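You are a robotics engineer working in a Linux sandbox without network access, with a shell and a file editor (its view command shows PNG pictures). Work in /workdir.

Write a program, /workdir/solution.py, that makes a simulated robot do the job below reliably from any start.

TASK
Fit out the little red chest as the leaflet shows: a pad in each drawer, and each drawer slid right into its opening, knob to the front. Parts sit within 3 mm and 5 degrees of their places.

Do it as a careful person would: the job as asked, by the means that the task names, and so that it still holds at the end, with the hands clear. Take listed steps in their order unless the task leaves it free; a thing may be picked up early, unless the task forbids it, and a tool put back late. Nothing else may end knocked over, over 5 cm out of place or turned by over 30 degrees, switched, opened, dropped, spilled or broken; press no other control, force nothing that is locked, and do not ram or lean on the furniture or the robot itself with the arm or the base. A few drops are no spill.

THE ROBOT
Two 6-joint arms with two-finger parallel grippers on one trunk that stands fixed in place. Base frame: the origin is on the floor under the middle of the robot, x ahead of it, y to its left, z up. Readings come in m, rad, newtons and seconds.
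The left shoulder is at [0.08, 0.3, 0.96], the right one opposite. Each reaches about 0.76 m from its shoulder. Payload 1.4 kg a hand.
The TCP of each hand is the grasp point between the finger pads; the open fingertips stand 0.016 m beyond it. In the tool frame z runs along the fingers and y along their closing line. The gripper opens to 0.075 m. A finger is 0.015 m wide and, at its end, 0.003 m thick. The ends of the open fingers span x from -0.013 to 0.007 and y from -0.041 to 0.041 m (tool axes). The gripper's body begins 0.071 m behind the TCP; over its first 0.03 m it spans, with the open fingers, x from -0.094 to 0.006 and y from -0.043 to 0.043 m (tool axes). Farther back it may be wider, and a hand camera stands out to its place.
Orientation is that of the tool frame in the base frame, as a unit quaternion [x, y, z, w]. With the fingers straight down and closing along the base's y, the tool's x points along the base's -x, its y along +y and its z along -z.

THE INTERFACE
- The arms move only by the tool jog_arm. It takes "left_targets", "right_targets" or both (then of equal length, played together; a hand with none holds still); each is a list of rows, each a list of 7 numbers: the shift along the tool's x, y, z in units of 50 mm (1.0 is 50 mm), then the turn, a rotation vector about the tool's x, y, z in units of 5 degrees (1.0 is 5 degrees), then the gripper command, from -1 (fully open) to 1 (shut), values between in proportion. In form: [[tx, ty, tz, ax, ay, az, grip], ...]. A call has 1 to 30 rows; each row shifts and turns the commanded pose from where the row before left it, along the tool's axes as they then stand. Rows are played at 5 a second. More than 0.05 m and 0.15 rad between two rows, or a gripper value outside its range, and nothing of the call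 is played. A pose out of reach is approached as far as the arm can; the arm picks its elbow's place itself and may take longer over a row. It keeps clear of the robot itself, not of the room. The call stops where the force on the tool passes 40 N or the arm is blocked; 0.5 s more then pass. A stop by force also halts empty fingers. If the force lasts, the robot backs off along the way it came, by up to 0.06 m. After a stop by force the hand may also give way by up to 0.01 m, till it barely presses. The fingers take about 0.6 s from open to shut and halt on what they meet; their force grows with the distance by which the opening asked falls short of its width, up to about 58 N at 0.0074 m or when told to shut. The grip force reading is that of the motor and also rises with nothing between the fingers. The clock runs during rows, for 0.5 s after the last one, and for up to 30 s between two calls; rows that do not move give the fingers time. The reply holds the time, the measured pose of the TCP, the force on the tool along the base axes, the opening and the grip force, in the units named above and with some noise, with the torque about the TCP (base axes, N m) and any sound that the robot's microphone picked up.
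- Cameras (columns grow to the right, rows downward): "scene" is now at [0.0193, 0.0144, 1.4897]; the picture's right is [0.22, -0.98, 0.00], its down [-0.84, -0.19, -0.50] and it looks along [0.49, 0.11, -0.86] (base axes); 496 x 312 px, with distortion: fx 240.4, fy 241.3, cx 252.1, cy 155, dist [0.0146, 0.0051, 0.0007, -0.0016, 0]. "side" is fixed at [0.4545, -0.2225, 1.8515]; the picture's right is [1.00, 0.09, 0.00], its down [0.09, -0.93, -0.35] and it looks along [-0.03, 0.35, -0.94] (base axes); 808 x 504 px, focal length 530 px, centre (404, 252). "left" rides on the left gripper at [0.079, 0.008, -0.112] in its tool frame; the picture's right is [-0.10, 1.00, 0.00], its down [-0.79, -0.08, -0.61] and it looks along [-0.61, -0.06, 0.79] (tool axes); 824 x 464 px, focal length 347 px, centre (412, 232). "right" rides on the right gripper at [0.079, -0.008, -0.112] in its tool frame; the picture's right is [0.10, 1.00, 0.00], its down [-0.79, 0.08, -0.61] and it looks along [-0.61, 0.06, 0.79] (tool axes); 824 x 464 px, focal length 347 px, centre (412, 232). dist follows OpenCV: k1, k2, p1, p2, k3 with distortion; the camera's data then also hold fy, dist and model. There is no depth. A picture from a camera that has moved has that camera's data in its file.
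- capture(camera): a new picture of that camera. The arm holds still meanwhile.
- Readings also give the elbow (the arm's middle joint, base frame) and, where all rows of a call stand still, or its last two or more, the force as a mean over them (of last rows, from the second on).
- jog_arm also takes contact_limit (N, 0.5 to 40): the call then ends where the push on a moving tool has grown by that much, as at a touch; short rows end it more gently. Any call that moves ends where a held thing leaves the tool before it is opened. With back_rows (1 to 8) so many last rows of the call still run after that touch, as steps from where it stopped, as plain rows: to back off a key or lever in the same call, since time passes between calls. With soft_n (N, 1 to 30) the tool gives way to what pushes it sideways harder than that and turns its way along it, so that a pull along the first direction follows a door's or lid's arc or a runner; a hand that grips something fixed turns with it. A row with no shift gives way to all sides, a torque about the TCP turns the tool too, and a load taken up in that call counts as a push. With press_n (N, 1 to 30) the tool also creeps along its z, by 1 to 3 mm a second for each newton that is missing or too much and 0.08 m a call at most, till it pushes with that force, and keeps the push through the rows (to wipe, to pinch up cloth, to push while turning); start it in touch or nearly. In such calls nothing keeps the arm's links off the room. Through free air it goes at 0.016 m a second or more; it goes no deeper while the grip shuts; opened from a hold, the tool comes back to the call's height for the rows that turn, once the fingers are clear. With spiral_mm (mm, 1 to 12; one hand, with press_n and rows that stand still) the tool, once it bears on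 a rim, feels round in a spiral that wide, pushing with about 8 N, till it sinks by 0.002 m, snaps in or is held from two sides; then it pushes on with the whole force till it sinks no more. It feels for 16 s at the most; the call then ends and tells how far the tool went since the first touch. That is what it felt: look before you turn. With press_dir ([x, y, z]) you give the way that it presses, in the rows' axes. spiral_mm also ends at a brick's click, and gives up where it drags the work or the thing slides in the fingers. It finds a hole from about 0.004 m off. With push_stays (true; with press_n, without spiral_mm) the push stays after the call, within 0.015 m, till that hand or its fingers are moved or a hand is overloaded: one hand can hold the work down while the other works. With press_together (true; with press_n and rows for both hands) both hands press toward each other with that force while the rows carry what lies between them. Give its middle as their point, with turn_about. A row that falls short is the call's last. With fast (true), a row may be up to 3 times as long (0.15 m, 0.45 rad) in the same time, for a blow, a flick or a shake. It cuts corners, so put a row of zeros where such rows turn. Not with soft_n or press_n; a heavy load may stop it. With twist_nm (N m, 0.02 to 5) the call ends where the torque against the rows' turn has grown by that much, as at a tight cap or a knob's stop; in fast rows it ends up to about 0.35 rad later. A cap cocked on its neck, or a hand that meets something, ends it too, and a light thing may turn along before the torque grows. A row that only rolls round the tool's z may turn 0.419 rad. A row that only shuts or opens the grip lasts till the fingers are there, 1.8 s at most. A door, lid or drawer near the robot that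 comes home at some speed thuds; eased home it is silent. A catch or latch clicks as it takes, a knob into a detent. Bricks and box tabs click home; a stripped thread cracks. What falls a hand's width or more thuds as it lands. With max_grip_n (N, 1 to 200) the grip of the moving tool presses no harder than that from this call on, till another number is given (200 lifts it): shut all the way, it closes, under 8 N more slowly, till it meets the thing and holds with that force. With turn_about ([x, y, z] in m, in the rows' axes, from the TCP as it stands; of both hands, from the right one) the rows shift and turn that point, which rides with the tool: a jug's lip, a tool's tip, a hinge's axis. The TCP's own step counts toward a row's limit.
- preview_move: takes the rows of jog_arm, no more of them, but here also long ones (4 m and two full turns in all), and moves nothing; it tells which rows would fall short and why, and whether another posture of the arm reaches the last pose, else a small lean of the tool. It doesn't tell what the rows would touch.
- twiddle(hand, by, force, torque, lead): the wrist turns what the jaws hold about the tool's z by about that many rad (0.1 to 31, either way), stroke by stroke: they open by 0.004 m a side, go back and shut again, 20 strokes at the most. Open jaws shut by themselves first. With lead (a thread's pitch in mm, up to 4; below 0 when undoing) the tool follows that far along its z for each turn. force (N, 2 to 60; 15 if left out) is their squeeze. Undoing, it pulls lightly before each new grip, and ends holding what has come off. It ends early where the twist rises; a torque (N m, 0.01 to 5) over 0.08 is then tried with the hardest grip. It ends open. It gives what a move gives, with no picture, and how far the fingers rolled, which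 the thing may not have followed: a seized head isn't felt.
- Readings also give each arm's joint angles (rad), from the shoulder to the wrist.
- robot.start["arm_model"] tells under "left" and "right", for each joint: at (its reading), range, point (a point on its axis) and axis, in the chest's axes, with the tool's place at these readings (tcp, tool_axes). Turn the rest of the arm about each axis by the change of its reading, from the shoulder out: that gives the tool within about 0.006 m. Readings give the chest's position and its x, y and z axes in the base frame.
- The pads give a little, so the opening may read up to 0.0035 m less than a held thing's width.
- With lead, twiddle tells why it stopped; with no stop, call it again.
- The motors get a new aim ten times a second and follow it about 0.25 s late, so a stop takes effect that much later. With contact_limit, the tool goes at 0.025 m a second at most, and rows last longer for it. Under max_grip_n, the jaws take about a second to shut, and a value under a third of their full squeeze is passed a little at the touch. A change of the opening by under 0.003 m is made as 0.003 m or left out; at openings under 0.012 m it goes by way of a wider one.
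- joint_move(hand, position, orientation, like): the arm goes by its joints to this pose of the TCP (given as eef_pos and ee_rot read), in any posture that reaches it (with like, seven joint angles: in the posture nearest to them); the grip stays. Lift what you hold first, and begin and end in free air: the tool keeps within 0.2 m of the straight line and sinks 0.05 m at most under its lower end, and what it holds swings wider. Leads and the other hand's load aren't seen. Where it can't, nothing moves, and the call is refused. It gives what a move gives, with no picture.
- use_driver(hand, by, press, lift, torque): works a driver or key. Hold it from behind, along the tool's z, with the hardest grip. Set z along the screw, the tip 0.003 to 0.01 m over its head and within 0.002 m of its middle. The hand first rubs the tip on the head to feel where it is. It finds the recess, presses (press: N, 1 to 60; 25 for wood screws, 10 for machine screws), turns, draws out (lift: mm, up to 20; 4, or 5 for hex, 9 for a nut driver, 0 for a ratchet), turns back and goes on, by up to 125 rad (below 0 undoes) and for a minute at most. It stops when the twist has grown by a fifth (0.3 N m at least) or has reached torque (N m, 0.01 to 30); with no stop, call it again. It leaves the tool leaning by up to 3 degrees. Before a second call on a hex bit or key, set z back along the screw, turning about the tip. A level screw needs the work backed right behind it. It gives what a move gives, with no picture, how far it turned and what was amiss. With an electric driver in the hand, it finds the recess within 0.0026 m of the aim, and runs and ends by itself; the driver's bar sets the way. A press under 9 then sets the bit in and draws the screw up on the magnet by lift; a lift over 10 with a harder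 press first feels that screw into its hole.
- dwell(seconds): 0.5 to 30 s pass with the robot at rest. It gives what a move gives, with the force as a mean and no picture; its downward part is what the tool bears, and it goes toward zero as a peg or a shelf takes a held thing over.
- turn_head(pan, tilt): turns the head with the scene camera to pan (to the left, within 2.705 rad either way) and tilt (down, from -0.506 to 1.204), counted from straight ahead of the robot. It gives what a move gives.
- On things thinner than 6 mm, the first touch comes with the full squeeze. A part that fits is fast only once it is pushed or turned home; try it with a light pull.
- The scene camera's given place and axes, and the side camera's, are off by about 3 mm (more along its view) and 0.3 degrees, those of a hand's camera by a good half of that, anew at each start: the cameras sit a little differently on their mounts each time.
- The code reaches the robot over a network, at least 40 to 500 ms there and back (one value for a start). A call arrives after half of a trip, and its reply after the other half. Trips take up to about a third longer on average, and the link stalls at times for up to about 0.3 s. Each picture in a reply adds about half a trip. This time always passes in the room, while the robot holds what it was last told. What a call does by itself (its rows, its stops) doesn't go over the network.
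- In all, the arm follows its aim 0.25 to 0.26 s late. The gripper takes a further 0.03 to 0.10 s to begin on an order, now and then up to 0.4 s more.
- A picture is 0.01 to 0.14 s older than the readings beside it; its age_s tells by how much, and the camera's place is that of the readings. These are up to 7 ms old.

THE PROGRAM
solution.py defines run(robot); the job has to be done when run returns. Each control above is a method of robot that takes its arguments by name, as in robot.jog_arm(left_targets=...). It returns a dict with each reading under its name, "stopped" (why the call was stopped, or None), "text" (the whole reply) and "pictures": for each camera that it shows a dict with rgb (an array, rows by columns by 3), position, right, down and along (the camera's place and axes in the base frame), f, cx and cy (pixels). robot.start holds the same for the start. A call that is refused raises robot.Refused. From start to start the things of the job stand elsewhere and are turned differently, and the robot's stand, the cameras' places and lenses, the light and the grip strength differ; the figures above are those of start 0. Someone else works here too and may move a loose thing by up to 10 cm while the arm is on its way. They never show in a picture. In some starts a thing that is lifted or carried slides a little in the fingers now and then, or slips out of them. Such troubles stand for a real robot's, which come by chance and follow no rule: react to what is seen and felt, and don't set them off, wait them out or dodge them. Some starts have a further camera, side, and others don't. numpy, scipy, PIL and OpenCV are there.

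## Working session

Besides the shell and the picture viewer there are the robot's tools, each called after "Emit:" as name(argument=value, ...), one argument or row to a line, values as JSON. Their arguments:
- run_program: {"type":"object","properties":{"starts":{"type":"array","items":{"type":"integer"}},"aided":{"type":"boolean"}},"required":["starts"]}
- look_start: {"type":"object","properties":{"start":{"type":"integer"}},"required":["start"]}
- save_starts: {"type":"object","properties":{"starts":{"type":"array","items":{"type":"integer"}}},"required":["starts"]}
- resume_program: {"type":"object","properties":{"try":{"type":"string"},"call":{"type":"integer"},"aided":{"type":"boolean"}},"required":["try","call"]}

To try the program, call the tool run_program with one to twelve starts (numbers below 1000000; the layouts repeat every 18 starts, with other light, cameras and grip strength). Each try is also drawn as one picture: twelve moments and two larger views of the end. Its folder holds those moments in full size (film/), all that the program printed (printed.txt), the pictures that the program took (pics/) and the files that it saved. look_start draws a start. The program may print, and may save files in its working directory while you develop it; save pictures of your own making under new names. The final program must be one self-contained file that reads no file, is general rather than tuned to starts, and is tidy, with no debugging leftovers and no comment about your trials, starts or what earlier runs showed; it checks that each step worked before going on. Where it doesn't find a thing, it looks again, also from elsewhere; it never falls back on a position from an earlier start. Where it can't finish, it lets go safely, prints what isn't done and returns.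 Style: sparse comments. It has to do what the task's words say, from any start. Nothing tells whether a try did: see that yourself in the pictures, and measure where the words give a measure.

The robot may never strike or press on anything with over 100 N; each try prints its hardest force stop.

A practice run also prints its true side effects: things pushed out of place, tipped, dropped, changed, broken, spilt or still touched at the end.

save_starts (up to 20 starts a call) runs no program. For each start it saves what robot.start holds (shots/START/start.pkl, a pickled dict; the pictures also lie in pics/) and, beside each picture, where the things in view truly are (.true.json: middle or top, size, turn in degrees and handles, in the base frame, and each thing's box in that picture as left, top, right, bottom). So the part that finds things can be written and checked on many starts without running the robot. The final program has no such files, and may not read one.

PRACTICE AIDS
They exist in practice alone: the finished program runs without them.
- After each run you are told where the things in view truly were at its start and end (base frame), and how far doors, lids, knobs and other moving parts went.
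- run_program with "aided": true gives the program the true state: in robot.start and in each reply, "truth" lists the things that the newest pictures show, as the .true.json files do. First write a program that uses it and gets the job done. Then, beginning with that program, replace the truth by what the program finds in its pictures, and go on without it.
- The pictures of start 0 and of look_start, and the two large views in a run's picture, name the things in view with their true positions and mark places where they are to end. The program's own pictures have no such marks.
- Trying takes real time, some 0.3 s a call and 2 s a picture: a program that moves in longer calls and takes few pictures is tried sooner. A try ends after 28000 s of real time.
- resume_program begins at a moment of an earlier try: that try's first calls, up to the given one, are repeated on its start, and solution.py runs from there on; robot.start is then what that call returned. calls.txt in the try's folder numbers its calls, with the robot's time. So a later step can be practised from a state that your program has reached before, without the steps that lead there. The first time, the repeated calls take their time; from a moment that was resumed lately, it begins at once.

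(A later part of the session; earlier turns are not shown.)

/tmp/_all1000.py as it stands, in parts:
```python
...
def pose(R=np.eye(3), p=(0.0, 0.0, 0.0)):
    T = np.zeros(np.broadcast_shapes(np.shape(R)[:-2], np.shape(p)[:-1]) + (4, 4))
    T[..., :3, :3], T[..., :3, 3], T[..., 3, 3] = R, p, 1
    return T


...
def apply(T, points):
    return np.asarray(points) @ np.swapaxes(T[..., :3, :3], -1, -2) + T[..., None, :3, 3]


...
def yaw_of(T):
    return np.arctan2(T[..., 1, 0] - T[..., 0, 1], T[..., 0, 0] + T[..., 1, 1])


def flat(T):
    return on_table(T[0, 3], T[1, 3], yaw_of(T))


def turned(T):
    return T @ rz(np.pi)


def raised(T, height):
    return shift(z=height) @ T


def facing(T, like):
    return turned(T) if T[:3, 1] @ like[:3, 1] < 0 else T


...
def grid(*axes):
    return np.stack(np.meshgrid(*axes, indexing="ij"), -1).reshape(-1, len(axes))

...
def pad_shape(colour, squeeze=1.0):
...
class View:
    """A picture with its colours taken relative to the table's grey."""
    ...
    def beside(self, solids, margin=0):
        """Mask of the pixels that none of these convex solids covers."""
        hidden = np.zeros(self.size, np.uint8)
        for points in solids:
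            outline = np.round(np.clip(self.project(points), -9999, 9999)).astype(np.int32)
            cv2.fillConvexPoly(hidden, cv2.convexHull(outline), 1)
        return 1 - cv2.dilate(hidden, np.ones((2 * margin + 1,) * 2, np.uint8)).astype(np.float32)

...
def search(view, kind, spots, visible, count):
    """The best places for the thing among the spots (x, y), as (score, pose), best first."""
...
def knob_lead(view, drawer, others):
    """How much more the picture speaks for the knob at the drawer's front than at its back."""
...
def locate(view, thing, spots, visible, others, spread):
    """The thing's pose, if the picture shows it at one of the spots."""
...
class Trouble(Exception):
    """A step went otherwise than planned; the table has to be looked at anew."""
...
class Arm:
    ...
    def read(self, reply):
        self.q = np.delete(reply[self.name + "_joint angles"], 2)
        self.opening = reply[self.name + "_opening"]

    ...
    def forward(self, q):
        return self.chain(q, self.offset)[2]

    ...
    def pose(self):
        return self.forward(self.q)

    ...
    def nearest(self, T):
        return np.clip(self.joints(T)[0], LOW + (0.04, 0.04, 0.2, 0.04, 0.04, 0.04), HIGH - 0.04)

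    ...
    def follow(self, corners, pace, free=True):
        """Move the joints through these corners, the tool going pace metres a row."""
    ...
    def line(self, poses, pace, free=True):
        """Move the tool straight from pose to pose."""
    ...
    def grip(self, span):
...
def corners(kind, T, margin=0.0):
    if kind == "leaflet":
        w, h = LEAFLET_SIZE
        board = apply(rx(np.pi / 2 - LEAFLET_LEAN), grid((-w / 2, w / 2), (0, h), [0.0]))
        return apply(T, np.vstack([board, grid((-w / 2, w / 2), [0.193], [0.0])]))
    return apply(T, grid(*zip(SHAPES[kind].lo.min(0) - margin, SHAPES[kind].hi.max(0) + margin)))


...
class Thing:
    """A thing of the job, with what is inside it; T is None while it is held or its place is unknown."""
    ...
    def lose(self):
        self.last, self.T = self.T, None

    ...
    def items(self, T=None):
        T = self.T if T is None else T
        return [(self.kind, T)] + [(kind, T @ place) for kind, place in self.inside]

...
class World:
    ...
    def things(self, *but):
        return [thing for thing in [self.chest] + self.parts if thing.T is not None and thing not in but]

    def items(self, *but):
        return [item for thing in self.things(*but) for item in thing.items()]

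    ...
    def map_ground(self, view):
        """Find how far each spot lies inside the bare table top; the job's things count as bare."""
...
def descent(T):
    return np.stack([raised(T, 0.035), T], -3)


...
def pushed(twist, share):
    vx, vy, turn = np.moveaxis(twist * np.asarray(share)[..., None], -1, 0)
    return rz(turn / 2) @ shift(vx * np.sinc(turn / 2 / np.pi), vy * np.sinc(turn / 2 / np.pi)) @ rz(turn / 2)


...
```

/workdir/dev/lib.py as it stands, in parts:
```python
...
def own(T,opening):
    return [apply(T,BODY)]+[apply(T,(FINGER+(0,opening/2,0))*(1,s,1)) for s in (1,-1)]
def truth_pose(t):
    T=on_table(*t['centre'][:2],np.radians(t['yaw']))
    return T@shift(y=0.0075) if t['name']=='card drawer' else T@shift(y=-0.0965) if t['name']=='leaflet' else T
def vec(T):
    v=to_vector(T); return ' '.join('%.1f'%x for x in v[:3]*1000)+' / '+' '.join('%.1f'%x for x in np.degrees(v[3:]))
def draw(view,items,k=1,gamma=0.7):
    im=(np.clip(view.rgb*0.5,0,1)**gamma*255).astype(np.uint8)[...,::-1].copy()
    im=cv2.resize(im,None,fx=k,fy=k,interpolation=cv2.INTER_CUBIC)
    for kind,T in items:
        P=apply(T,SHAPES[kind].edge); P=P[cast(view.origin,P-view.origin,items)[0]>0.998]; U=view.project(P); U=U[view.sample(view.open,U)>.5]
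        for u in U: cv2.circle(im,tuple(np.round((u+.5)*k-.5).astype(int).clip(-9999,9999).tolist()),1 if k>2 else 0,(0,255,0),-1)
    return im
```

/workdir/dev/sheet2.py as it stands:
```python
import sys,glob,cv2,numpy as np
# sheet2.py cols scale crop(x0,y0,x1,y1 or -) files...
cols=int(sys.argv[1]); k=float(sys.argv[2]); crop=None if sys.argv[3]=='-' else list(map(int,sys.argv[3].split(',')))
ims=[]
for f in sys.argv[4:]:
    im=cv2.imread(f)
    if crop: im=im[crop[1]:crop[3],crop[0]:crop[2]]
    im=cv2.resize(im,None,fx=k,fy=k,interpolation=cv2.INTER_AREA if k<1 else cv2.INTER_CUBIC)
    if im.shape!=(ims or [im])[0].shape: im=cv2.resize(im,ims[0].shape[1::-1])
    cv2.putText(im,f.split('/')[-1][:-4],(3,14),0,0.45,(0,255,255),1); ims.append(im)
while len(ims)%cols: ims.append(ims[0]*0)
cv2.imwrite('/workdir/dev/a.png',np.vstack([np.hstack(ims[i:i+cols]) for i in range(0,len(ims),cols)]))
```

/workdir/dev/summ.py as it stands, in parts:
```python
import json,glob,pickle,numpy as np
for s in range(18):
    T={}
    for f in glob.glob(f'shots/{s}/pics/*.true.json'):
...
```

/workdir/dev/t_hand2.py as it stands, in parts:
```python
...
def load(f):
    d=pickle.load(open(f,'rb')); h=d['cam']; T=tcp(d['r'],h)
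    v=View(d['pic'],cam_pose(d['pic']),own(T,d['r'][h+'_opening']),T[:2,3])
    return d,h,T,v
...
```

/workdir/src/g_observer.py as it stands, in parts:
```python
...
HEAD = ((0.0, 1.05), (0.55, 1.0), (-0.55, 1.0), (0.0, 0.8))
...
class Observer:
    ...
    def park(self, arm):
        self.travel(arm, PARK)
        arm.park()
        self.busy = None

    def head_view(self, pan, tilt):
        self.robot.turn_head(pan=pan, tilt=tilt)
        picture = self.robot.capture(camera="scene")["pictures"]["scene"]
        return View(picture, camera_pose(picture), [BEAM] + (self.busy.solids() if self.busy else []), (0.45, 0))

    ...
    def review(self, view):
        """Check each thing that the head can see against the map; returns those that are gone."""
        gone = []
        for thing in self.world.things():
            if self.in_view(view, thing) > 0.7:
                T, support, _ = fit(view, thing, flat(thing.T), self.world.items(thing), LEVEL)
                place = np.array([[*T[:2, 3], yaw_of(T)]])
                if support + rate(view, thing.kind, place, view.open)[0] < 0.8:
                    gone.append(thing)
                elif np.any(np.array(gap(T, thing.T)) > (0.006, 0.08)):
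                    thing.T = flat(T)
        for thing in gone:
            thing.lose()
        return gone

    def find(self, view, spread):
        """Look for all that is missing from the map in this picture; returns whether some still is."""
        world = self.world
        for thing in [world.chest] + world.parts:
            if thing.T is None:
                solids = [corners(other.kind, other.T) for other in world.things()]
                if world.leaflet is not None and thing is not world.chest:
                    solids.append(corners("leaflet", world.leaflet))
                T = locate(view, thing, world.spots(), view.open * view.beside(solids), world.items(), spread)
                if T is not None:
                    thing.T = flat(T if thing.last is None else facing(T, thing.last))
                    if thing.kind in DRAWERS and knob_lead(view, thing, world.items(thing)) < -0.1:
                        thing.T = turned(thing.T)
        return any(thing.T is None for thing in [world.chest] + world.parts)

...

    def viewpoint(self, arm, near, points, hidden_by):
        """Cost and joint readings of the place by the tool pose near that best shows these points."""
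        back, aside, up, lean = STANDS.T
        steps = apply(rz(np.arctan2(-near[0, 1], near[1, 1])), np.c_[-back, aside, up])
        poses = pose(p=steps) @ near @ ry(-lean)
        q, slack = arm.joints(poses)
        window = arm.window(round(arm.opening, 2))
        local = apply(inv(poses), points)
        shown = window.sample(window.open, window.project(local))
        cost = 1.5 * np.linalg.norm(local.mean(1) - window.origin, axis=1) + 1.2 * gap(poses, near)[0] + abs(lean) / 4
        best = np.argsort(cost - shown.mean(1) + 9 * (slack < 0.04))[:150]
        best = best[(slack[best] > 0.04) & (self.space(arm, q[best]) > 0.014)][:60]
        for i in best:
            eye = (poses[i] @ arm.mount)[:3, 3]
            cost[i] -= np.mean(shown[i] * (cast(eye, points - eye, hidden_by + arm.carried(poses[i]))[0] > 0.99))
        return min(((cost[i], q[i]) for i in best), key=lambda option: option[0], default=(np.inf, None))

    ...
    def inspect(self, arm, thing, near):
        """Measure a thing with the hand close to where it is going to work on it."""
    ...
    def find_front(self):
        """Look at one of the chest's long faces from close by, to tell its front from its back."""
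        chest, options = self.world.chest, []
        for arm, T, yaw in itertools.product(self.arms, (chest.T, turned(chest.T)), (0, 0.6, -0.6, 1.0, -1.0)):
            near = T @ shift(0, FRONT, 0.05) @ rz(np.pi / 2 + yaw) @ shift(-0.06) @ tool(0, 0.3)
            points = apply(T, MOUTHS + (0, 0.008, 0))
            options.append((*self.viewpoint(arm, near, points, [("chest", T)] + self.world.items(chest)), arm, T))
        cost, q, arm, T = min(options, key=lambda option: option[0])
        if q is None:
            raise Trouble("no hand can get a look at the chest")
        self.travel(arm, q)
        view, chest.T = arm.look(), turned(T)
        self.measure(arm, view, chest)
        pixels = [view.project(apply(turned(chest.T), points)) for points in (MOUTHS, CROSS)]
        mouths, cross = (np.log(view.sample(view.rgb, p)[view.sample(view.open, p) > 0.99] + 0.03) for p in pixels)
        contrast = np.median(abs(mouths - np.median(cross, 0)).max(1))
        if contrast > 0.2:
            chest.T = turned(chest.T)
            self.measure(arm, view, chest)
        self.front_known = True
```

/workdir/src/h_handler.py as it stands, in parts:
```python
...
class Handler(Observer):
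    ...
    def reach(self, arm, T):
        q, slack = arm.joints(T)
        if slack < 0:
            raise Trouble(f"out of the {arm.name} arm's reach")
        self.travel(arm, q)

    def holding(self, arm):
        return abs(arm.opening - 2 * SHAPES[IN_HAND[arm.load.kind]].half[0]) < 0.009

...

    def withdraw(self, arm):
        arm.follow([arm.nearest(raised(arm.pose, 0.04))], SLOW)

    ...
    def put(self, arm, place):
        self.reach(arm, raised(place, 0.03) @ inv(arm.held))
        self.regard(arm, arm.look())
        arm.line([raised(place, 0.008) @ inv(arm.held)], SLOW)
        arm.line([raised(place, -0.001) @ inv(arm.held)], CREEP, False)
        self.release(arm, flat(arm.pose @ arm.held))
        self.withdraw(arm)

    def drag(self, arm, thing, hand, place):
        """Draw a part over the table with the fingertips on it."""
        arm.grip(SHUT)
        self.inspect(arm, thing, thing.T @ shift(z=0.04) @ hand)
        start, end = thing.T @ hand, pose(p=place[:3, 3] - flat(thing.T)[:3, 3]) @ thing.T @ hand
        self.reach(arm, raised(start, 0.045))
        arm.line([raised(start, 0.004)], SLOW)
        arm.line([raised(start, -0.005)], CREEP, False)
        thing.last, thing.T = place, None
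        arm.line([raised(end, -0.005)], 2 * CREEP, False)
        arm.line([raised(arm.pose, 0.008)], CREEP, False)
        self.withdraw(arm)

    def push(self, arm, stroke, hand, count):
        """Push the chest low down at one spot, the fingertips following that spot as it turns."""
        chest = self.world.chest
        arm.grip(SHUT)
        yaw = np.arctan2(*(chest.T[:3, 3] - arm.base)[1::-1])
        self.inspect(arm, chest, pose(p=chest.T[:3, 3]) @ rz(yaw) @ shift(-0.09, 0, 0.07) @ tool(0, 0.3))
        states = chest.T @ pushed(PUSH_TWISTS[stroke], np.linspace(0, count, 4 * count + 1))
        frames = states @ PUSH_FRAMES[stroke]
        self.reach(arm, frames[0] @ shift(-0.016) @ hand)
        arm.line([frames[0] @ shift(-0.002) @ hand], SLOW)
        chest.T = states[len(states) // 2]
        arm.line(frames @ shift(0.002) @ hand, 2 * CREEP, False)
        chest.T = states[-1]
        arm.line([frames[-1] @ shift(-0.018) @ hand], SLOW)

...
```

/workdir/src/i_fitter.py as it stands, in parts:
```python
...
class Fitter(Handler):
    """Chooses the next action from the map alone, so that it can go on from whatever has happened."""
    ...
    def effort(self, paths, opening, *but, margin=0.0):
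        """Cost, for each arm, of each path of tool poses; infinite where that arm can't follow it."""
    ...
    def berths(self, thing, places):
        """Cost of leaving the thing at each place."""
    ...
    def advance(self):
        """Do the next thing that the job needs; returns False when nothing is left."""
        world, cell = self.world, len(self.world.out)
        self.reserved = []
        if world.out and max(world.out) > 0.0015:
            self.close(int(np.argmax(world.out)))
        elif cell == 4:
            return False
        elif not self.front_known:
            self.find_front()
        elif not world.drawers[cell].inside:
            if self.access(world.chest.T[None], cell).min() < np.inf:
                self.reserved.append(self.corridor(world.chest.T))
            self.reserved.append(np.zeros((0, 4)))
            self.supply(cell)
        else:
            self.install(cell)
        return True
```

```bash
cd /workdir; python - <<'E'
p='src/h_handler.py'; s=open(p).read()
a=s.index("    def drag("); b=s.index("    def push(")
s=s[:a]+'''    def drag(self, arm, thing, path, place):
        """Draw a part over the table with the fingertips on it, or in it."""
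        arm.grip(SHUT)
        self.inspect(arm, thing, thing.T @ path[0])
        above, start, end = thing.T @ path
        self.reach(arm, above)
        arm.line([raised(start, 0.012)], SLOW)
        arm.line([raised(start, -0.005)], CREEP, False)
        thing.T = place
        arm.line([raised(end, -0.005)], 2 * CREEP, False)
        arm.line([raised(arm.pose, 0.015)], CREEP, False)
        self.withdraw(arm)

'''+s[b:]
open(p,'w').write(s)

p='src/i_fitter.py'; s=open(p).read()
s+='''
    def set_down(self, arm):
        """Put the load on a free spot nearby, away from whatever has gone missing."""
        world, thing = self.world, arm.load
        view = self.head_view(*HEAD[0])
        self.review(view)
        self.find(view, LEVEL)
        self.reserved = [np.array([[*lost.last[:3, 3], 0.14] for lost in self.missing()]).reshape(-1, 4)]
        places = np.concatenate([[flat(thing.last), flat(arm.pose @ arm.held)], self.places(thing)])
        cost = self.effort(descent(places @ inv(arm.held)), OPENING[thing.kind])[self.arms.index(arm)]
        cost += self.berths(thing, places).clip(0, 9) + 3 * gap(places, arm.pose @ arm.held)[0]
        self.put(arm, places[cost.argmin()])

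    def free_hand(self):
        """Let go safely of whatever is held, and park the arm."""
        arm = self.busy
        if arm is None:
            return
        if arm.load:
            self.withdraw(arm, 0.02)
        if arm.load and self.holding(arm):
            self.set_down(arm)
        elif arm.load:
            arm.load = None
        self.park(arm)

    def work(self):
        """Returns whether the job is done."""
        troubles = 0
        for _ in range(90):
            try:
                self.free_hand()
                self.survey()
                if not self.advance():
                    return True
            except (Trouble, self.robot.Refused) as trouble:
                print("Looking again:", trouble)
                troubles += 1
                if troubles > 15:
                    break
        return False


def run(robot):
    fitter = Fitter(robot)
    for arm in fitter.arms:
        fitter.park(arm)
    if not fitter.work():
        print("Not done")
'''
open(p,'w').write(s)

p='src/h_handler.py'; s=open(p).read()
s=s.replace('''    def withdraw(self, arm):
        arm.follow([arm.nearest(raised(arm.pose, 0.04))], SLOW)''','''    def withdraw(self, arm, height=0.04):
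        arm.follow([arm.nearest(raised(arm.pose, height))], SLOW)''')
open(p,'w').write(s)

p='src/g_observer.py'; s=open(p).read()
a=s.index("    def find(self"); b=s.index("    def viewpoint(")
s=s[:a]+'''    def missing(self):
        loads = [arm.load for arm in self.arms]
        return [thing for thing in [self.world.chest] + self.world.parts if thing.T is None and thing not in loads]

    def find(self, view, spread):
        """Look in this picture for all that is missing from the map."""
        world = self.world
        for thing in self.missing():
            solids = [corners(other.kind, other.T) for other in world.things()]
            if world.leaflet is not None and thing is not world.chest:
                solids.append(corners("leaflet", world.leaflet))
            T = locate(view, thing, world.spots(), view.open * view.beside(solids), world.items(), spread)
            if T is not None:
                thing.T = flat(T if thing.last is None else facing(T, thing.last))
                if thing.kind in DRAWERS and knob_lead(view, thing, world.items(thing)) < -0.1:
                    thing.T = turned(thing.T)

    def survey(self):
        """Bring the map up to date, looking from elsewhere for what the head doesn't show at once."""
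        world = self.world
        for angles in HEAD:
            view = self.head_view(*angles)
            if world.leaflet is None:
                spots = grid(np.arange(0.4, 1.0, 0.025), np.arange(-0.6, 0.6, 0.025))
                found = search(view, "leaflet", spots, view.open, 2)
                world.leaflet = found[0][1] if found and found[0][0] > 0.45 else None
            if angles == HEAD[0]:
                self.review(view)
                overview = view
            self.find(view, LEVEL)
            if not self.missing():
                break
        if world.ground is None and world.things():
            world.map_ground(overview)
        if self.missing():
            raise Trouble("can't find these parts: " + ", ".join(thing.kind for thing in self.missing()))

'''+s[b:]
s=s.replace('''        """Check each thing that the head can see against the map; returns those that are gone."""''','''        """Check each thing that the head can see against the map."""''').replace('''            thing.lose()
        return gone
''','''            thing.lose()
''')
open(p,'w').write(s)
E
cat > dev/harness.py <<'E'
# dev wrapper: logs every action against the truth, saves overlays of the hand fits
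from lib import *
import lib
LOG=open('log.txt','w') if os.getcwd()!='/workdir/dev' else sys.stdout
def log(*a): print(*a,file=LOG,flush=True)
def xy(T): return 'None' if T is None else '(%.0f,%.0f,%.0f)'%(T[0,3]*1000,T[1,3]*1000,np.degrees(yaw_of(T)))
S={}
class Spy:
    def __init__(s,robot): s.r=robot; s.start=robot.start; s.Refused=robot.Refused; s.n=0; s.last=robot.start; s.truth=None; s.k=0; s.p=0; S['spy']=s
    def __getattr__(s,name):
        def call(**k):
            s.n+=1
            r=getattr(s.r,name)(**k)
            if name=='capture': s.truth=r.get('truth'); s.pic=r['pictures'][k['camera']]; s.p=s.n
            else:
                s.last=r
                if 'sound' in r.get('text','') or 'hear' in r.get('text',''): log('  SOUND',s.n,[l for l in r['text'].split('\n') if 'sound' in l or 'hear' in l])
            if r.get('stopped'): log('  STOP',s.n,name,r['stopped'][:150])
            return r
        return call
    def near(s,T,r=0.06):
        out=[]
        for t in s.truth or []:
            if t['name']!='leaflet' and np.hypot(*(np.array(t['centre'][:2])-T[:2,3]))<r:
                G=truth_pose(t); out.append('%s(%.0f,%.0f,%.0f z%.0f%s)'%(t['name'].split()[0 if 'pad' in t['name'] else 1],G[0,3]*1000,G[1,3]*1000,t['yaw'],t['centre'][2]*1000-740,' t%.0f'%t['tilt'] if t['tilt']>0.9 else ''))
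        return ' '.join(out)
_fit=lib.fit
def fit(view,thing,start,others,spread):
    r=_fit(view,thing,start,others,spread); spy=S['spy']
    if view.size[0]>400:
        if spread!=ROUGH: log('      fit',spy.p,thing.kind,'%.2f'%r[1],'moved',vec(inv(start)@r[0]))
        S.setdefault('fits',[]).append((thing.kind,r[1],r[0])); spy.k+=1
        if spread!=ROUGH or r[1]>S.get('best',(0,0))[1] or S['best'][0]!=spy.p:
            if spread==ROUGH: S['best']=(spy.p,r[1])
            cv2.imwrite(f'v{spy.p:04d}_{thing.kind.replace(" ","")}.jpg',draw(view,thing.items(r[0])+others),[1,88])
            pickle.dump(dict(pic={k:v for k,v in spy.pic.items() if k!='rgb'},T=view.T,kind=thing.kind,inside=thing.inside,start=start,others=others,spread=spread,result=r,truth=spy.truth,opening=S['f'].busy.opening,mount=S['f'].busy.mount,arm=S['f'].busy.name),open(f'f{spy.p:04d}_{thing.kind.replace(" ","")}.pkl','wb'))
    return r
lib.fit=fit
VERBOSE=[0]
_play=Arm.play
def play(self,aims,free):
    q0=self.q.copy()
    try: _play(self,aims,free)
    finally:
        e=self.forward(aims[-1])[:3,3]-self.pose[:3,3]
        if VERBOSE[0] or np.linalg.norm(e)>(0.018 if free else 0.02): log('      play',self.robot.n,len(aims),'free' if free else '','lag',np.round(e*1000),'at',np.round(self.pose[:3,3]*1000),'q3 %.2f'%self.q[2])
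Arm.play=play
def wrap_action(name,describe):
    inner=getattr(Fitter,name)
    def outer(self,*a):
        log(f'{self.robot.n:4d} {name}',describe(self,*a))
        try: return inner(self,*a)
        except Trouble as e: log('   !!',name,e); raise
    setattr(Fitter,name,outer)
def which(G,g): return int(np.argmin([abs(x-g).sum() for x in G]))
wrap_action('pick',lambda s,arm,t,g:f'{arm.name} {t.kind} {xy(t.T)} g{which(GRASPS[t.kind],g)}')
wrap_action('put',lambda s,arm,p:f'{arm.name} {xy(p)}')
wrap_action('drag',lambda s,arm,t,path,p:f'{arm.name} {t.kind} {xy(t.T)}>{xy(p)} lean %.1f'%np.arccos(-path[0,2,2]))
wrap_action('push',lambda s,arm,st,h,c:f'{arm.name} {xy(s.world.chest.T)} stroke {st} x{c} hand {which(PUSH_HANDS,h)} > {xy(s.world.chest.T@pushed(PUSH_TWISTS[st],float(c)))}')
wrap_action('fill',lambda s,arm,d,f:f'{arm.name} {d.kind} {xy(d.T)}')
wrap_action('slide',lambda s,arm,c,sl:f'{arm.name} cell {c} side {which(SLIDINGS[c],sl)} {xy(s.world.chest.T)}')
wrap_action('poke',lambda s,arm,c,st:f'{arm.name} cell {c} style {st}')
wrap_action('find_front',lambda s:'')
wrap_action('set_down',lambda s,arm:'')
_measure=Fitter.measure
def measure(self,arm,view,thing):
    T0=thing.T; S['fits']=[]
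    try: _measure(self,arm,view,thing)
    finally: log('    measure',self.robot.p,thing.kind,np.round([f[1] for f in S['fits']],2),xy(T0),'>',xy(thing.T),'|',self.robot.near(thing.T))
Fitter.measure=measure
_gauge=Fitter.gauge
def gauge(self,*a):
    _gauge(self,*a); log('    out',np.round(np.array(self.world.out)*1000,1))
Fitter.gauge=gauge
_survey=Fitter.survey
def survey(self):
    w=self.world; before={t:t.T for t in [w.chest]+w.parts}
    try: _survey(self)
    finally:
        for t,T in before.items():
            if T is not t.T: log('    survey',self.robot.p,t.kind,xy(T),'>',xy(t.T),'|',self.robot.near(t.T if t.T is not None else t.last,0.02 if t.T is not None else 0.15) if t.T is not None or t.last is not None else '')
Fitter.survey=survey
_init=Fitter.__init__
def init(self,robot): S['f']=self; _init(self,robot)
Fitter.__init__=init
lib.note=log
def report(truth):
    """errors of the end state against the leaflet"""
    c=[t for t in truth if 'chest' in t['name']][0]; C=truth_pose(c); out=[]
    for t in truth:
        if 'pad' in t['name'] or t['name']=='card drawer':
            p=apply(inv(C),t['centre'])[0]*1000; out.append('%s(%.0f,%.0f,%.0f)'%(t['name'][0],*p))
    return ' '.join(out)
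def run(robot):
    spy=Spy(robot); t=time.time()
    try: lib.run(spy)
    finally: log('end calls',spy.n,'clock',spy.last.get('clock'),'real %.0f'%(time.time()-t))
E
cat > solution.py <<'E'
import sys
sys.path.insert(0,'/workdir/dev')
from harness import run
E
grep -n "note" src/*.py; python - <<'E'
p='/workdir/src/g_observer.py'; s=open(p).read()
s=s.replace("        if contrast > 0.2:","        note('    contrast', contrast, len(mouths), len(cross))\n        if contrast > 0.2:")
open(p,'w').write(s)
E
echo "def note(*a): pass" >> dev/lib.py; cd dev; python -c "import harness"
```

```text
(no output)
```

Emit:
run_program(
  starts=[13],
  aided=true,
)

```text
start 13: the program ran to its end; ended at 366 s after 265 calls; force stops 0; side effects: chest yellow is still touched; picture: runs/016_start13/film.png
truly, at the start (base frame, m): drawer chest case middle [0.547, 0.065, 0.785], turned -98.0 degrees; card drawer middle [0.442, -0.248, 0.755], turned -92.0 degrees; brooch pad middle [0.529, 0.199, 0.751], turned 84.0 degrees; card drawer middle [0.37, 0.176, 0.755], turned -90.0 degrees; brooch pad middle [0.578, -0.286, 0.751], turned -64.0 degrees; card drawer middle [0.375, -0.101, 0.755], turned -142.0 degrees; ring pad middle [0.55, 0.339, 0.751], turned -70.0 degrees; card drawer middle [0.403, 0.303, 0.755], turned 48.0 degrees; ring pad middle [0.503, -0.094, 0.751], turned -104.0 degrees; movement cover middle [0.485, -0.45, 0.756], turned 0.0 degrees; parts rest middle [0.51, -0.45, 0.747], turned 0.0 degrees
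truly, at the end (base frame, m): drawer chest case middle [0.551, 0.064, 0.785], turned -100.0 degrees; card drawer middle [0.547, 0.096, 0.775], turned -100.0 degrees; brooch pad middle [0.34, 0.166, 0.793], turned -9.0 degrees; card drawer middle [0.338, 0.149, 0.78], turned -9.0 degrees; brooch pad middle [0.553, 0.095, 0.774], turned -100.0 degrees; card drawer middle [0.375, -0.101, 0.755], turned -142.0 degrees; ring pad middle [0.55, 0.339, 0.751], turned -70.0 degrees; card drawer middle [0.403, 0.303, 0.755], turned 48.0 degrees; ring pad middle [0.503, -0.094, 0.751], turned -104.0 degrees
Looking again: the yellow part isn't held as it should be
Looking again: the yellow part isn't held as it should be
Looking again: the yellow part isn't held as it should be
Looking again: the yellow part isn't held as it should be
Looking again: the yellow part isn't held as it should be
Looking again: the yellow part isn't held as it should be
Looking again: the yellow part isn't held as it should be
Looking again: the yellow part isn't held as it should be
Looking again: the yellow part isn't held as it should be
Looking again: the yellow part isn't held as it should be
Looking again: the yellow part isn't held as it should be
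Looking again: the yellow part isn't held as it should be
Looking again: the yellow part isn't held as it should be
Looking again: the yellow part isn't held as it should be
Looking again: the yellow part isn't held as it should be
Looking again: the yellow part isn't held as it should be
Not done
```

```bash
cd /workdir/runs/016_start13; head -90 log.txt | cut -c1-200; tail -2 log.txt; ls | head -80 | tr '\n' ' '; ls pics | head -5
```

```text
    survey 6 chest None > (549,57,82) | chest(547,65,-98 z45)
    survey 6 teal None > (448,-257,-92) | drawer(449,-248,-92 z15)
    survey 6 yellow None > (377,168,-90) | drawer(378,176,-90 z15)
    survey 6 pink None > (379,-115,-143) | drawer(380,-107,-142 z15)
    survey 6 purple None > (398,300,47) | drawer(397,308,48 z15)
    survey 6 black None > (531,192,84) | brooch(529,199,84 z11)
    survey 6 black None > (580,-296,116) | brooch(578,-286,-64 z11)
    survey 6 cream None > (507,-102,76) | ring(503,-94,-104 z11)
    survey 6 cream None > (553,333,110) | ring(550,339,-70 z11)
   6 find_front 
    measure 9 chest [0.47 0.02 0.01] (549,57,82) > (547,58,80) | chest(547,65,-98 z45)
    contrast 1.0489126 24 20
    measure 9 chest [0.68] (547,58,-100) > (544,62,-99) | chest(547,65,-98 z45)
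    survey 14 chest (544,62,-99) > (548,58,-99) | chest(547,65,-98 z45)
  14 pick right black (580,-296,116) g8
    measure 18 black [0.59 0.59 0.15] (580,-296,116) > (578,-294,116) | brooch(578,-286,-64 z11)
      fit 24 squeezed black 0.50 moved 0.5 -7.1 -3.1 / -1.5 0.1 -0.4
  24 fill right teal (448,-257,-92)
    measure 26 teal [0.75 0.75 0.44] (448,-257,-92) > (448,-258,-93) | drawer(449,-248,-92 z15)
      fit 26 squeezed black 0.53 moved -0.1 2.2 0.1 / -1.4 0.2 -0.3
      fit 28 squeezed black 0.51 moved -0.1 -0.0 0.0 / -0.0 0.2 -0.1
    measure 35 teal [0.59 0.59 0.25] (448,-258,-93) > (448,-257,-92) | drawer(449,-248,-92 z15) brooch(448,-249,-92 z14)
      fit 35 black 0.34 moved 1.1 1.6 2.2 / 0.3 0.1 0.2
  39 pick left yellow (377,168,-90) g5
    measure 42 yellow [0.22 0.73 0.54] (377,168,-90) > (380,168,-90) | drawer(378,176,-90 z15)
      fit 48 yellow 0.56 moved 1.2 3.3 0.9 / 1.3 0.1 -0.3
  48 put left (316,232,3)
      fit 54 yellow 0.53 moved -0.1 -0.0 -0.1 / -0.1 0.1 -0.0
  63 pick right teal (448,-257,-92) g1
    measure 67 teal [0.66 0.66 0.28] (448,-257,-92) > (448,-256,-92) | drawer(449,-248,-92 z15) brooch(448,-249,-92 z14)
      fit 74 teal 0.50 moved 1.0 0.7 -0.5 / -0.6 -0.2 0.1
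  74 slide right cell 0 side 0 (548,58,-99)
    measure 77 chest [0.59 0.58 0.32] (548,58,-99) > (548,59,-98) | chest(547,65,-98 z45)
      fit 77 teal 0.57 moved 0.1 0.1 0.0 / 0.0 -0.0 0.1
      fit 80 teal 0.48 moved -0.0 0.7 0.1 / 0.3 -0.3 0.0
      fit 80 chest 0.74 moved 0.8 1.5 -0.3 / -0.1 -0.1 -0.6
      fit 84 teal 0.48 moved 0.0 0.5 0.1 / 0.1 -0.4 -0.1
      fit 84 chest 0.71 moved -1.1 -1.5 0.9 / -0.0 -0.0 -0.3
      fit 86 teal 0.42 moved 0.2 0.4 0.6 / 1.1 -0.2 -0.3
      fit 86 chest 0.64 moved 1.8 2.0 -0.9 / -0.4 0.1 -0.4
  95 poke left cell 0 style 0
    measure 98 chest [0.7  0.08 0.7 ] (550,57,-99) > (551,56,-99) | chest(548,66,-99 z45)
      fit 98 teal 0.35 moved -0.0 -1.0 0.3 / -0.1 -0.0 0.0
    out [39.]
    measure 106 chest [0.66 0.67 0.13] (551,56,-99) > (554,55,-100) | chest(551,64,-100 z45) drawer(554,95,-100 z35) brooch(553,95,-100 z34)
      fit 106 teal 0.45 moved 0.4 -0.5 0.4 / -0.1 -0.0 0.1
    out [0.5]
 111 pick left black (531,192,84) g8
    measure 114 black [0.6  0.6  0.44] (531,192,84) > (532,189,84) | brooch(529,199,84 z11)
      fit 121 squeezed black 0.46 moved 0.0 -5.8 -4.0 / -3.7 0.0 0.1
 121 fill left yellow (315,232,3)
    measure 124 yellow [0.74 0.74 0.36] (315,232,3) > (312,232,2) | drawer(311,236,3 z15)
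      fit 124 squeezed black 0.45 moved 0.5 -3.0 -1.9 / -1.3 0.0 0.4
      fit 126 squeezed black 0.37 moved 0.1 0.1 0.0 / -0.0 0.0 0.1
    measure 134 yellow [0.45 0.45 0.11] (312,232,2) > (313,232,2) | brooch(311,248,3 z29 t24) drawer(311,236,3 z15)
      fit 134 black 0.11 moved 0.2 0.3 -0.9 / 0.1 -0.0 0.1
 138 pick right yellow (313,232,2) g1
    measure 146 yellow [0.31 0.31 0.21] (313,232,2) > (312,233,2) | brooch(311,248,3 z29 t24) drawer(311,236,3 z15)
      fit 154 yellow 0.21 moved -0.8 -1.4 -1.4 / 2.8 -0.0 -0.3
   !! pick the yellow part isn't held as it should be
 155 set_down 
 157 put right (354,166,10)
      fit 159 yellow 0.20 moved -0.8 -0.9 -1.1 / 3.3 0.0 -0.4
   !! put the yellow part isn't held as it should be
   !! set_down the yellow part isn't held as it should be
 160 set_down 
 162 put right (354,165,10)
      fit 165 yellow 0.21 moved -0.8 -1.0 -1.2 / 3.1 0.0 -0.4
   !! put the yellow part isn't held as it should be
   !! set_down the yellow part isn't held as it should be
 166 set_down 
 168 put right (352,164,10)
      fit 171 yellow 0.21 moved -0.8 -1.0 -1.2 / 3.1 0.0 -0.5
   !! put the yellow part isn't held as it should be
   !! set_down the yellow part isn't held as it should be
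 172 set_down 
 174 put right (351,164,10)
      fit 177 yellow 0.21 moved -0.8 -1.0 -1.1 / 3.3 0.0 -0.5
   !! put the yellow part isn't held as it should be
   !! set_down the yellow part isn't held as it should be
 178 set_down 
 180 put right (348,162,10)
      fit 186 yellow 0.24 moved -0.4 -3.0 -2.2 / 1.7 0.1 -0.1
   !! put the yellow part isn't held as it should be
   !! set_down the yellow part isn't held as it should be
 188 set_down 
 190 put right (349,164,10)
      fit 193 yellow 0.20 moved -0.8 -1.0 -1.6 / 2.7 0.0 -0.4
   !! put the yellow part isn't held as it should be
   !! set_down the yellow part isn't held as it should be
   !! set_down the yellow part isn't held as it should be
end calls 265 clock 365.9 real 407
calls.txt f0009_chest.pkl f0018_black.pkl f0024_squeezedblack.pkl f0026_squeezedblack.pkl f0026_teal.pkl f0028_squeezedblack.pkl f0035_black.pkl f0035_teal.pkl f0042_yellow.pkl f0048_yellow.pkl f0054_yellow.pkl f0067_teal.pkl f0074_teal.pkl f0077_chest.pkl f0077_teal.pkl f0080_chest.pkl f0080_teal.pkl f0084_chest.pkl f0084_teal.pkl f0086_chest.pkl f0086_teal.pkl f0098_chest.pkl f0098_teal.pkl f0106_chest.pkl f0106_teal.pkl f0114_black.pkl f0121_squeezedblack.pkl f0124_squeezedblack.pkl f0124_yellow.pkl f0126_squeezedblack.pkl f0134_black.pkl f0134_yellow.pkl f0146_yellow.pkl f0154_yellow.pkl f0159_yellow.pkl f0165_yellow.pkl f0171_yellow.pkl f0177_yellow.pkl f0186_yellow.pkl f0193_yellow.pkl f0203_yellow.pkl f0214_yellow.pkl f0224_yellow.pkl f0231_yellow.pkl f0237_yellow.pkl f0243_yellow.pkl f0250_yellow.pkl f0260_yellow.pkl f0265_yellow.pkl film film.png log.txt pics printed.txt solution.py v0009_chest.jpg v0018_black.jpg v0024_squeezedblack.jpg v0026_squeezedblack.jpg v0026_teal.jpg v0028_squeezedblack.jpg v0035_black.jpg v0035_teal.jpg v0042_yellow.jpg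 v0048_yellow.jpg v0054_yellow.jpg v0067_teal.jpg v0074_teal.jpg v0077_chest.jpg v0077_teal.jpg v0080_chest.jpg v0080_teal.jpg v0084_chest.jpg v0084_teal.jpg v0086_chest.jpg v0086_teal.jpg v0098_chest.jpg v0098_teal.jpg v0106_chest.jpg 000_left.json
000_left.png
000_right.json
000_right.png
000_scene.json
```

```bash
cd /workdir/runs/016_start13; python ../../dev/sheet2.py 2 1.5 150,80,680,440 v0024_sq* v0028_sq* v0035_black* v0121_sq* v0126_sq* v0134_black*
```

```text
(no output)
```

View /workdir/dev/a.png

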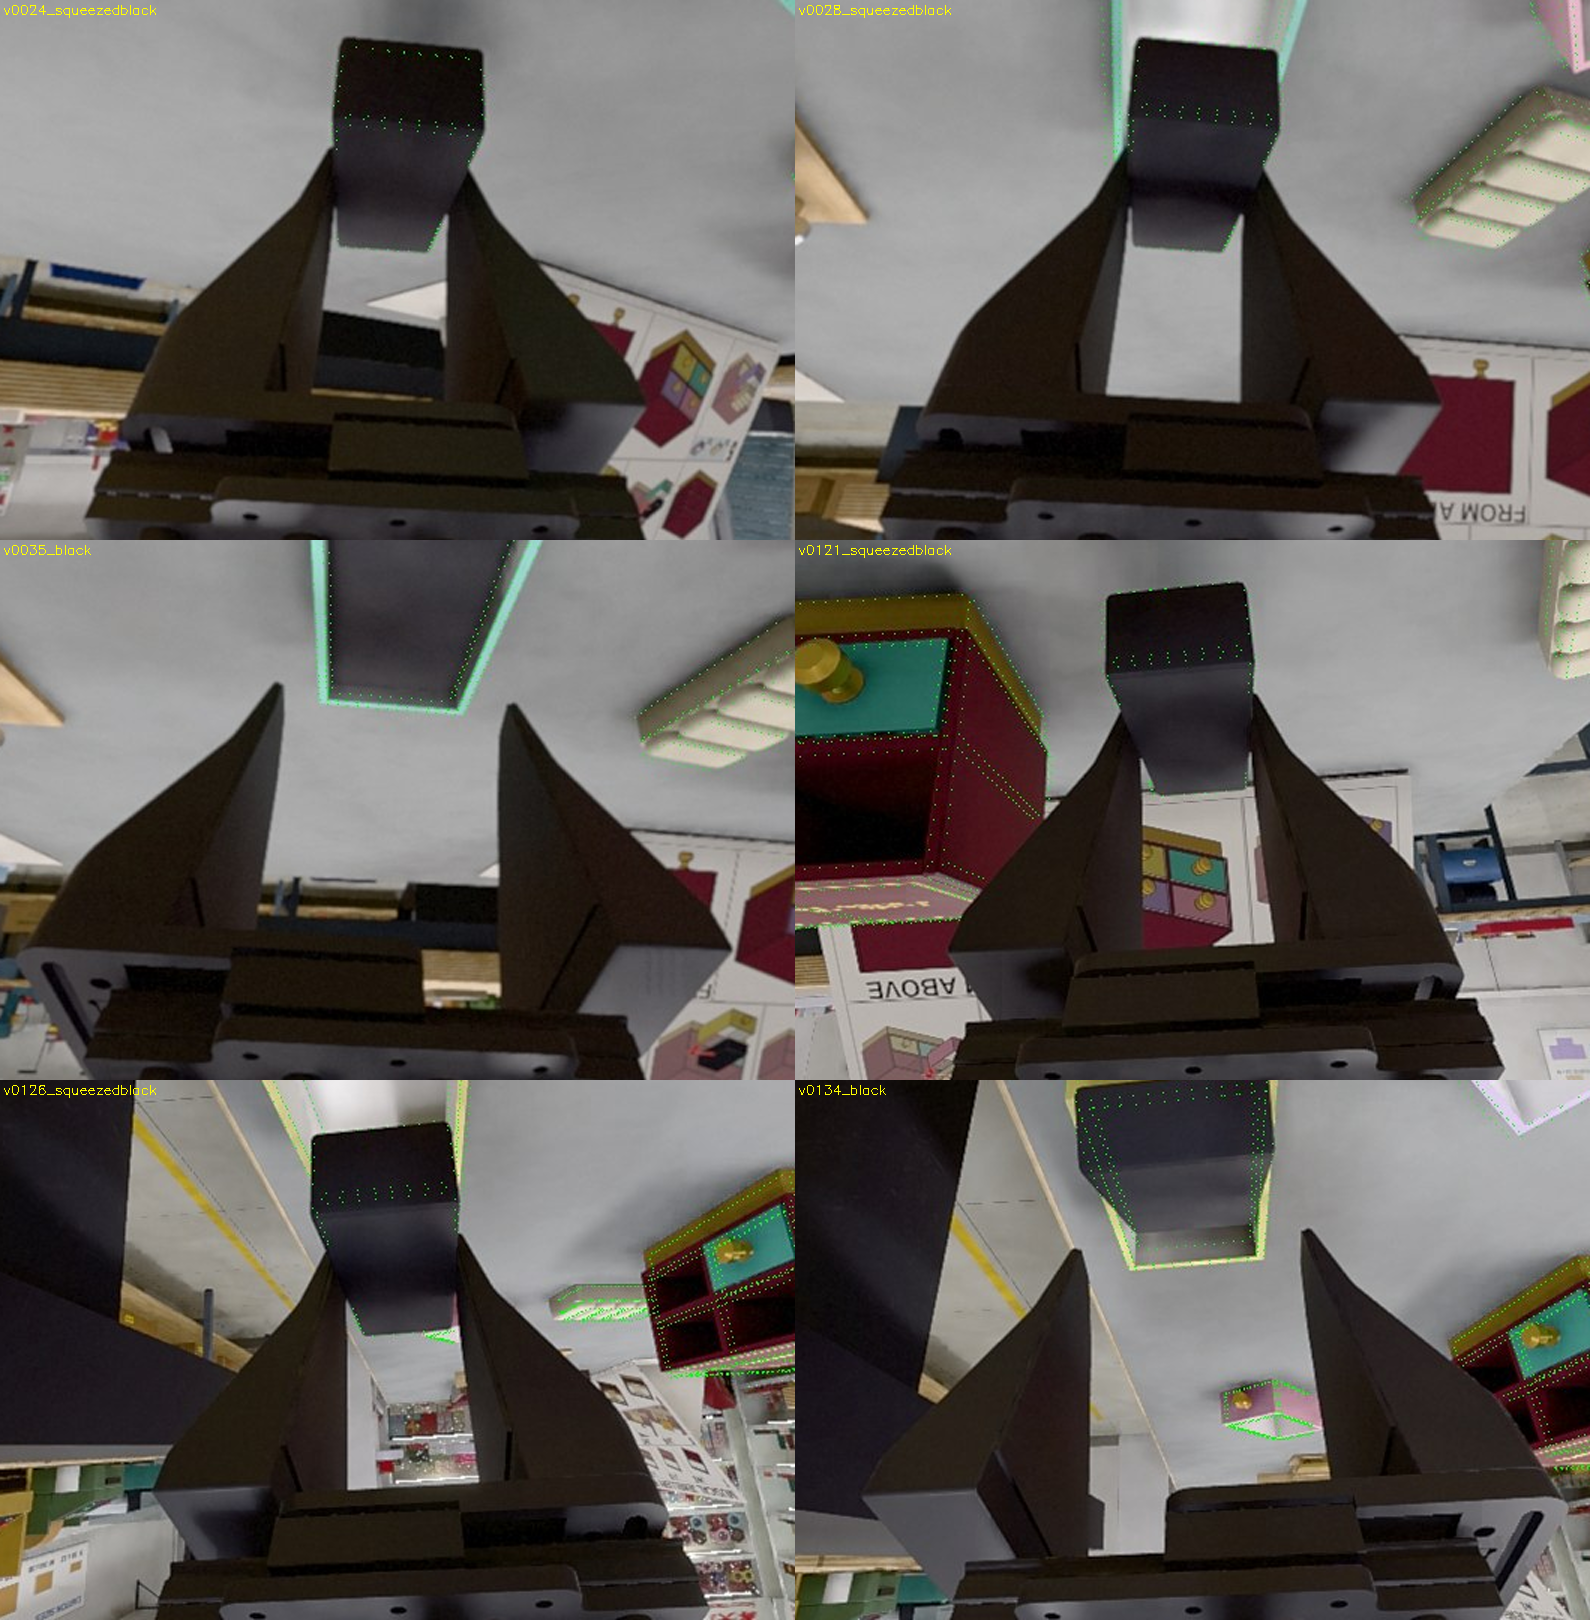

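```bash
cd /workdir/dev; cat >> lib.py <<'E'
def load_fit(path):
    """view and record of a fit saved by the harness"""
    d=pickle.load(open(path,'rb')); folder=os.path.dirname(path); n=int(os.path.basename(path)[1:5])
    f=glob.glob(f'{folder}/pics/{n:03d}_{d["arm"]}.png')[0]
    pic=dict(d['pic'],rgb=cv2.imread(f)[...,::-1]); T=d['T']@inv(d['mount'])
    view=View(pic,d['T'],own(T,d['opening']),T[:2,3]); d['tool']=T
    return view,d
E
cat > t_sq.py <<'E'
from lib import *
for f in sys.argv[1:]:
    view,d=load_fit(f); c=d['kind'].split()[1]; print(f,'opening %.1f'%(d['opening']*1000))
    for sq in (0.6,0.63,0.66,0.69,0.72):
        SHAPES['x']=pad_shape(c,sq); T,s,_=fit(view,Thing('x'),d['start'],d['others'],GRIPPED); print('  %.2f w %.1f'%(sq,sq*48.4),'%.2f'%s,vec(inv(d['start'])@T))
E
ls ../runs/016_start13/pics | sed -n 8,16p; python t_sq.py ../runs/016_start13/f0024_sq* ../runs/016_start13/f0121_sq*
```

```text
000_side.png
007_scene.json
007_scene.png
011_right.json
011_right.png
017_scene.json
017_scene.png
022_right.json
022_right.pngTraceback (most recent call last):
  File "/workdir/dev/t_sq.py", line 3, in <module>
    view,d=load_fit(f); c=d['kind'].split()[1]; print(f,'opening %.1f'%(d['opening']*1000))
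           ~~~~~~~~^^^
  File "/workdir/dev/lib.py", line 29, in load_fit
    f=glob.glob(f'{folder}/pics/{n:03d}_{d["arm"]}.png')[0]
      ~~~~~~~~~~~~~~~~~~~~~~~~~~~~~~~~~~~~~~~~~~~~~~~~~~^^^
IndexError: list index out of range
```

```bash
cd /workdir/dev; head -12 ../runs/016_start13/calls.txt | cut -c1-150; df -h /workdir | tail -1; du -sh ../runs; python - <<'E'
s=open('lib.py').read()
s=s.replace('''    f=glob.glob(f'{folder}/pics/{n:03d}_{d["arm"]}.png')[0]
''','''    import json
    f=min(glob.glob(f'{folder}/pics/*_{d["arm"]}.json'),key=lambda j:(abs(np.array(json.load(open(j))['position'])-d['pic']['position']).sum().round(4),abs(int(os.path.basename(j).split('_')[0])-n*1.1)))[:-4]+'png'
''')
open('lib.py','w').write(s)
E
cat ../runs/016_start13/pics/011_right.json | tr -d ' \n' | cut -c1-400; python t_sq.py ../runs/016_start13/f0024_sq* ../runs/016_start13/f0121_sq*
```

```text
1 3.2 s jog_arm
2 4.0 s joint_move
3 9.2 s jog_arm
4 9.9 s joint_move
5 11.0 s turn_head
6 11.0 s capture
7 23.5 s jog_arm
8 24.5 s jog_arm
9 24.5 s capture
10 31.7 s jog_arm
11 32.5 s jog_arm
12 33.2 s joint_move
/dev/vda        252G  2.3G   79G   3% /
762M	../runs
{"position":[0.3383,-0.0265,0.8939],"right":[-0.5171,0.8555,-0.0276],"down":[0.4791,0.316,0.8189],"along":[0.7092,0.4102,-0.5734],"f":346.7,"cx":412.0,"cy":232.0,"age_s":0.044}
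../runs/016_start13/f0024_squeezedblack.pkl opening 32.5
  0.60 w 29.0 0.44 1.3 3.1 1.5 / 0.5 0.1 0.4
  0.63 w 30.5 0.58 0.1 5.6 3.1 / 1.6 0.0 0.7
  0.66 w 31.9 0.58 0.2 2.0 1.0 / 0.2 0.1 0.3
  0.69 w 33.4 0.56 0.3 -1.7 -1.2 / -1.5 0.2 -0.2
  0.72 w 34.8 0.50 0.5 -7.1 -3.1 / -1.5 0.1 -0.4
../runs/016_start13/f0121_squeezedblack.pkl opening 31.8
  0.60 w 29.0 0.55 0.8 7.9 3.7 / 2.0 0.1 -0.6
  0.63 w 30.5 0.57 0.7 4.0 1.5 / 0.5 0.1 -0.3
  0.66 w 31.9 0.55 0.7 -0.6 -1.1 / -1.5 0.2 -0.0
  0.69 w 33.4 0.52 0.6 -2.2 -2.0 / -1.9 -0.0 0.5
  0.72 w 34.8 0.46 0.0 -5.8 -4.0 / -3.7 0.0 0.1
```

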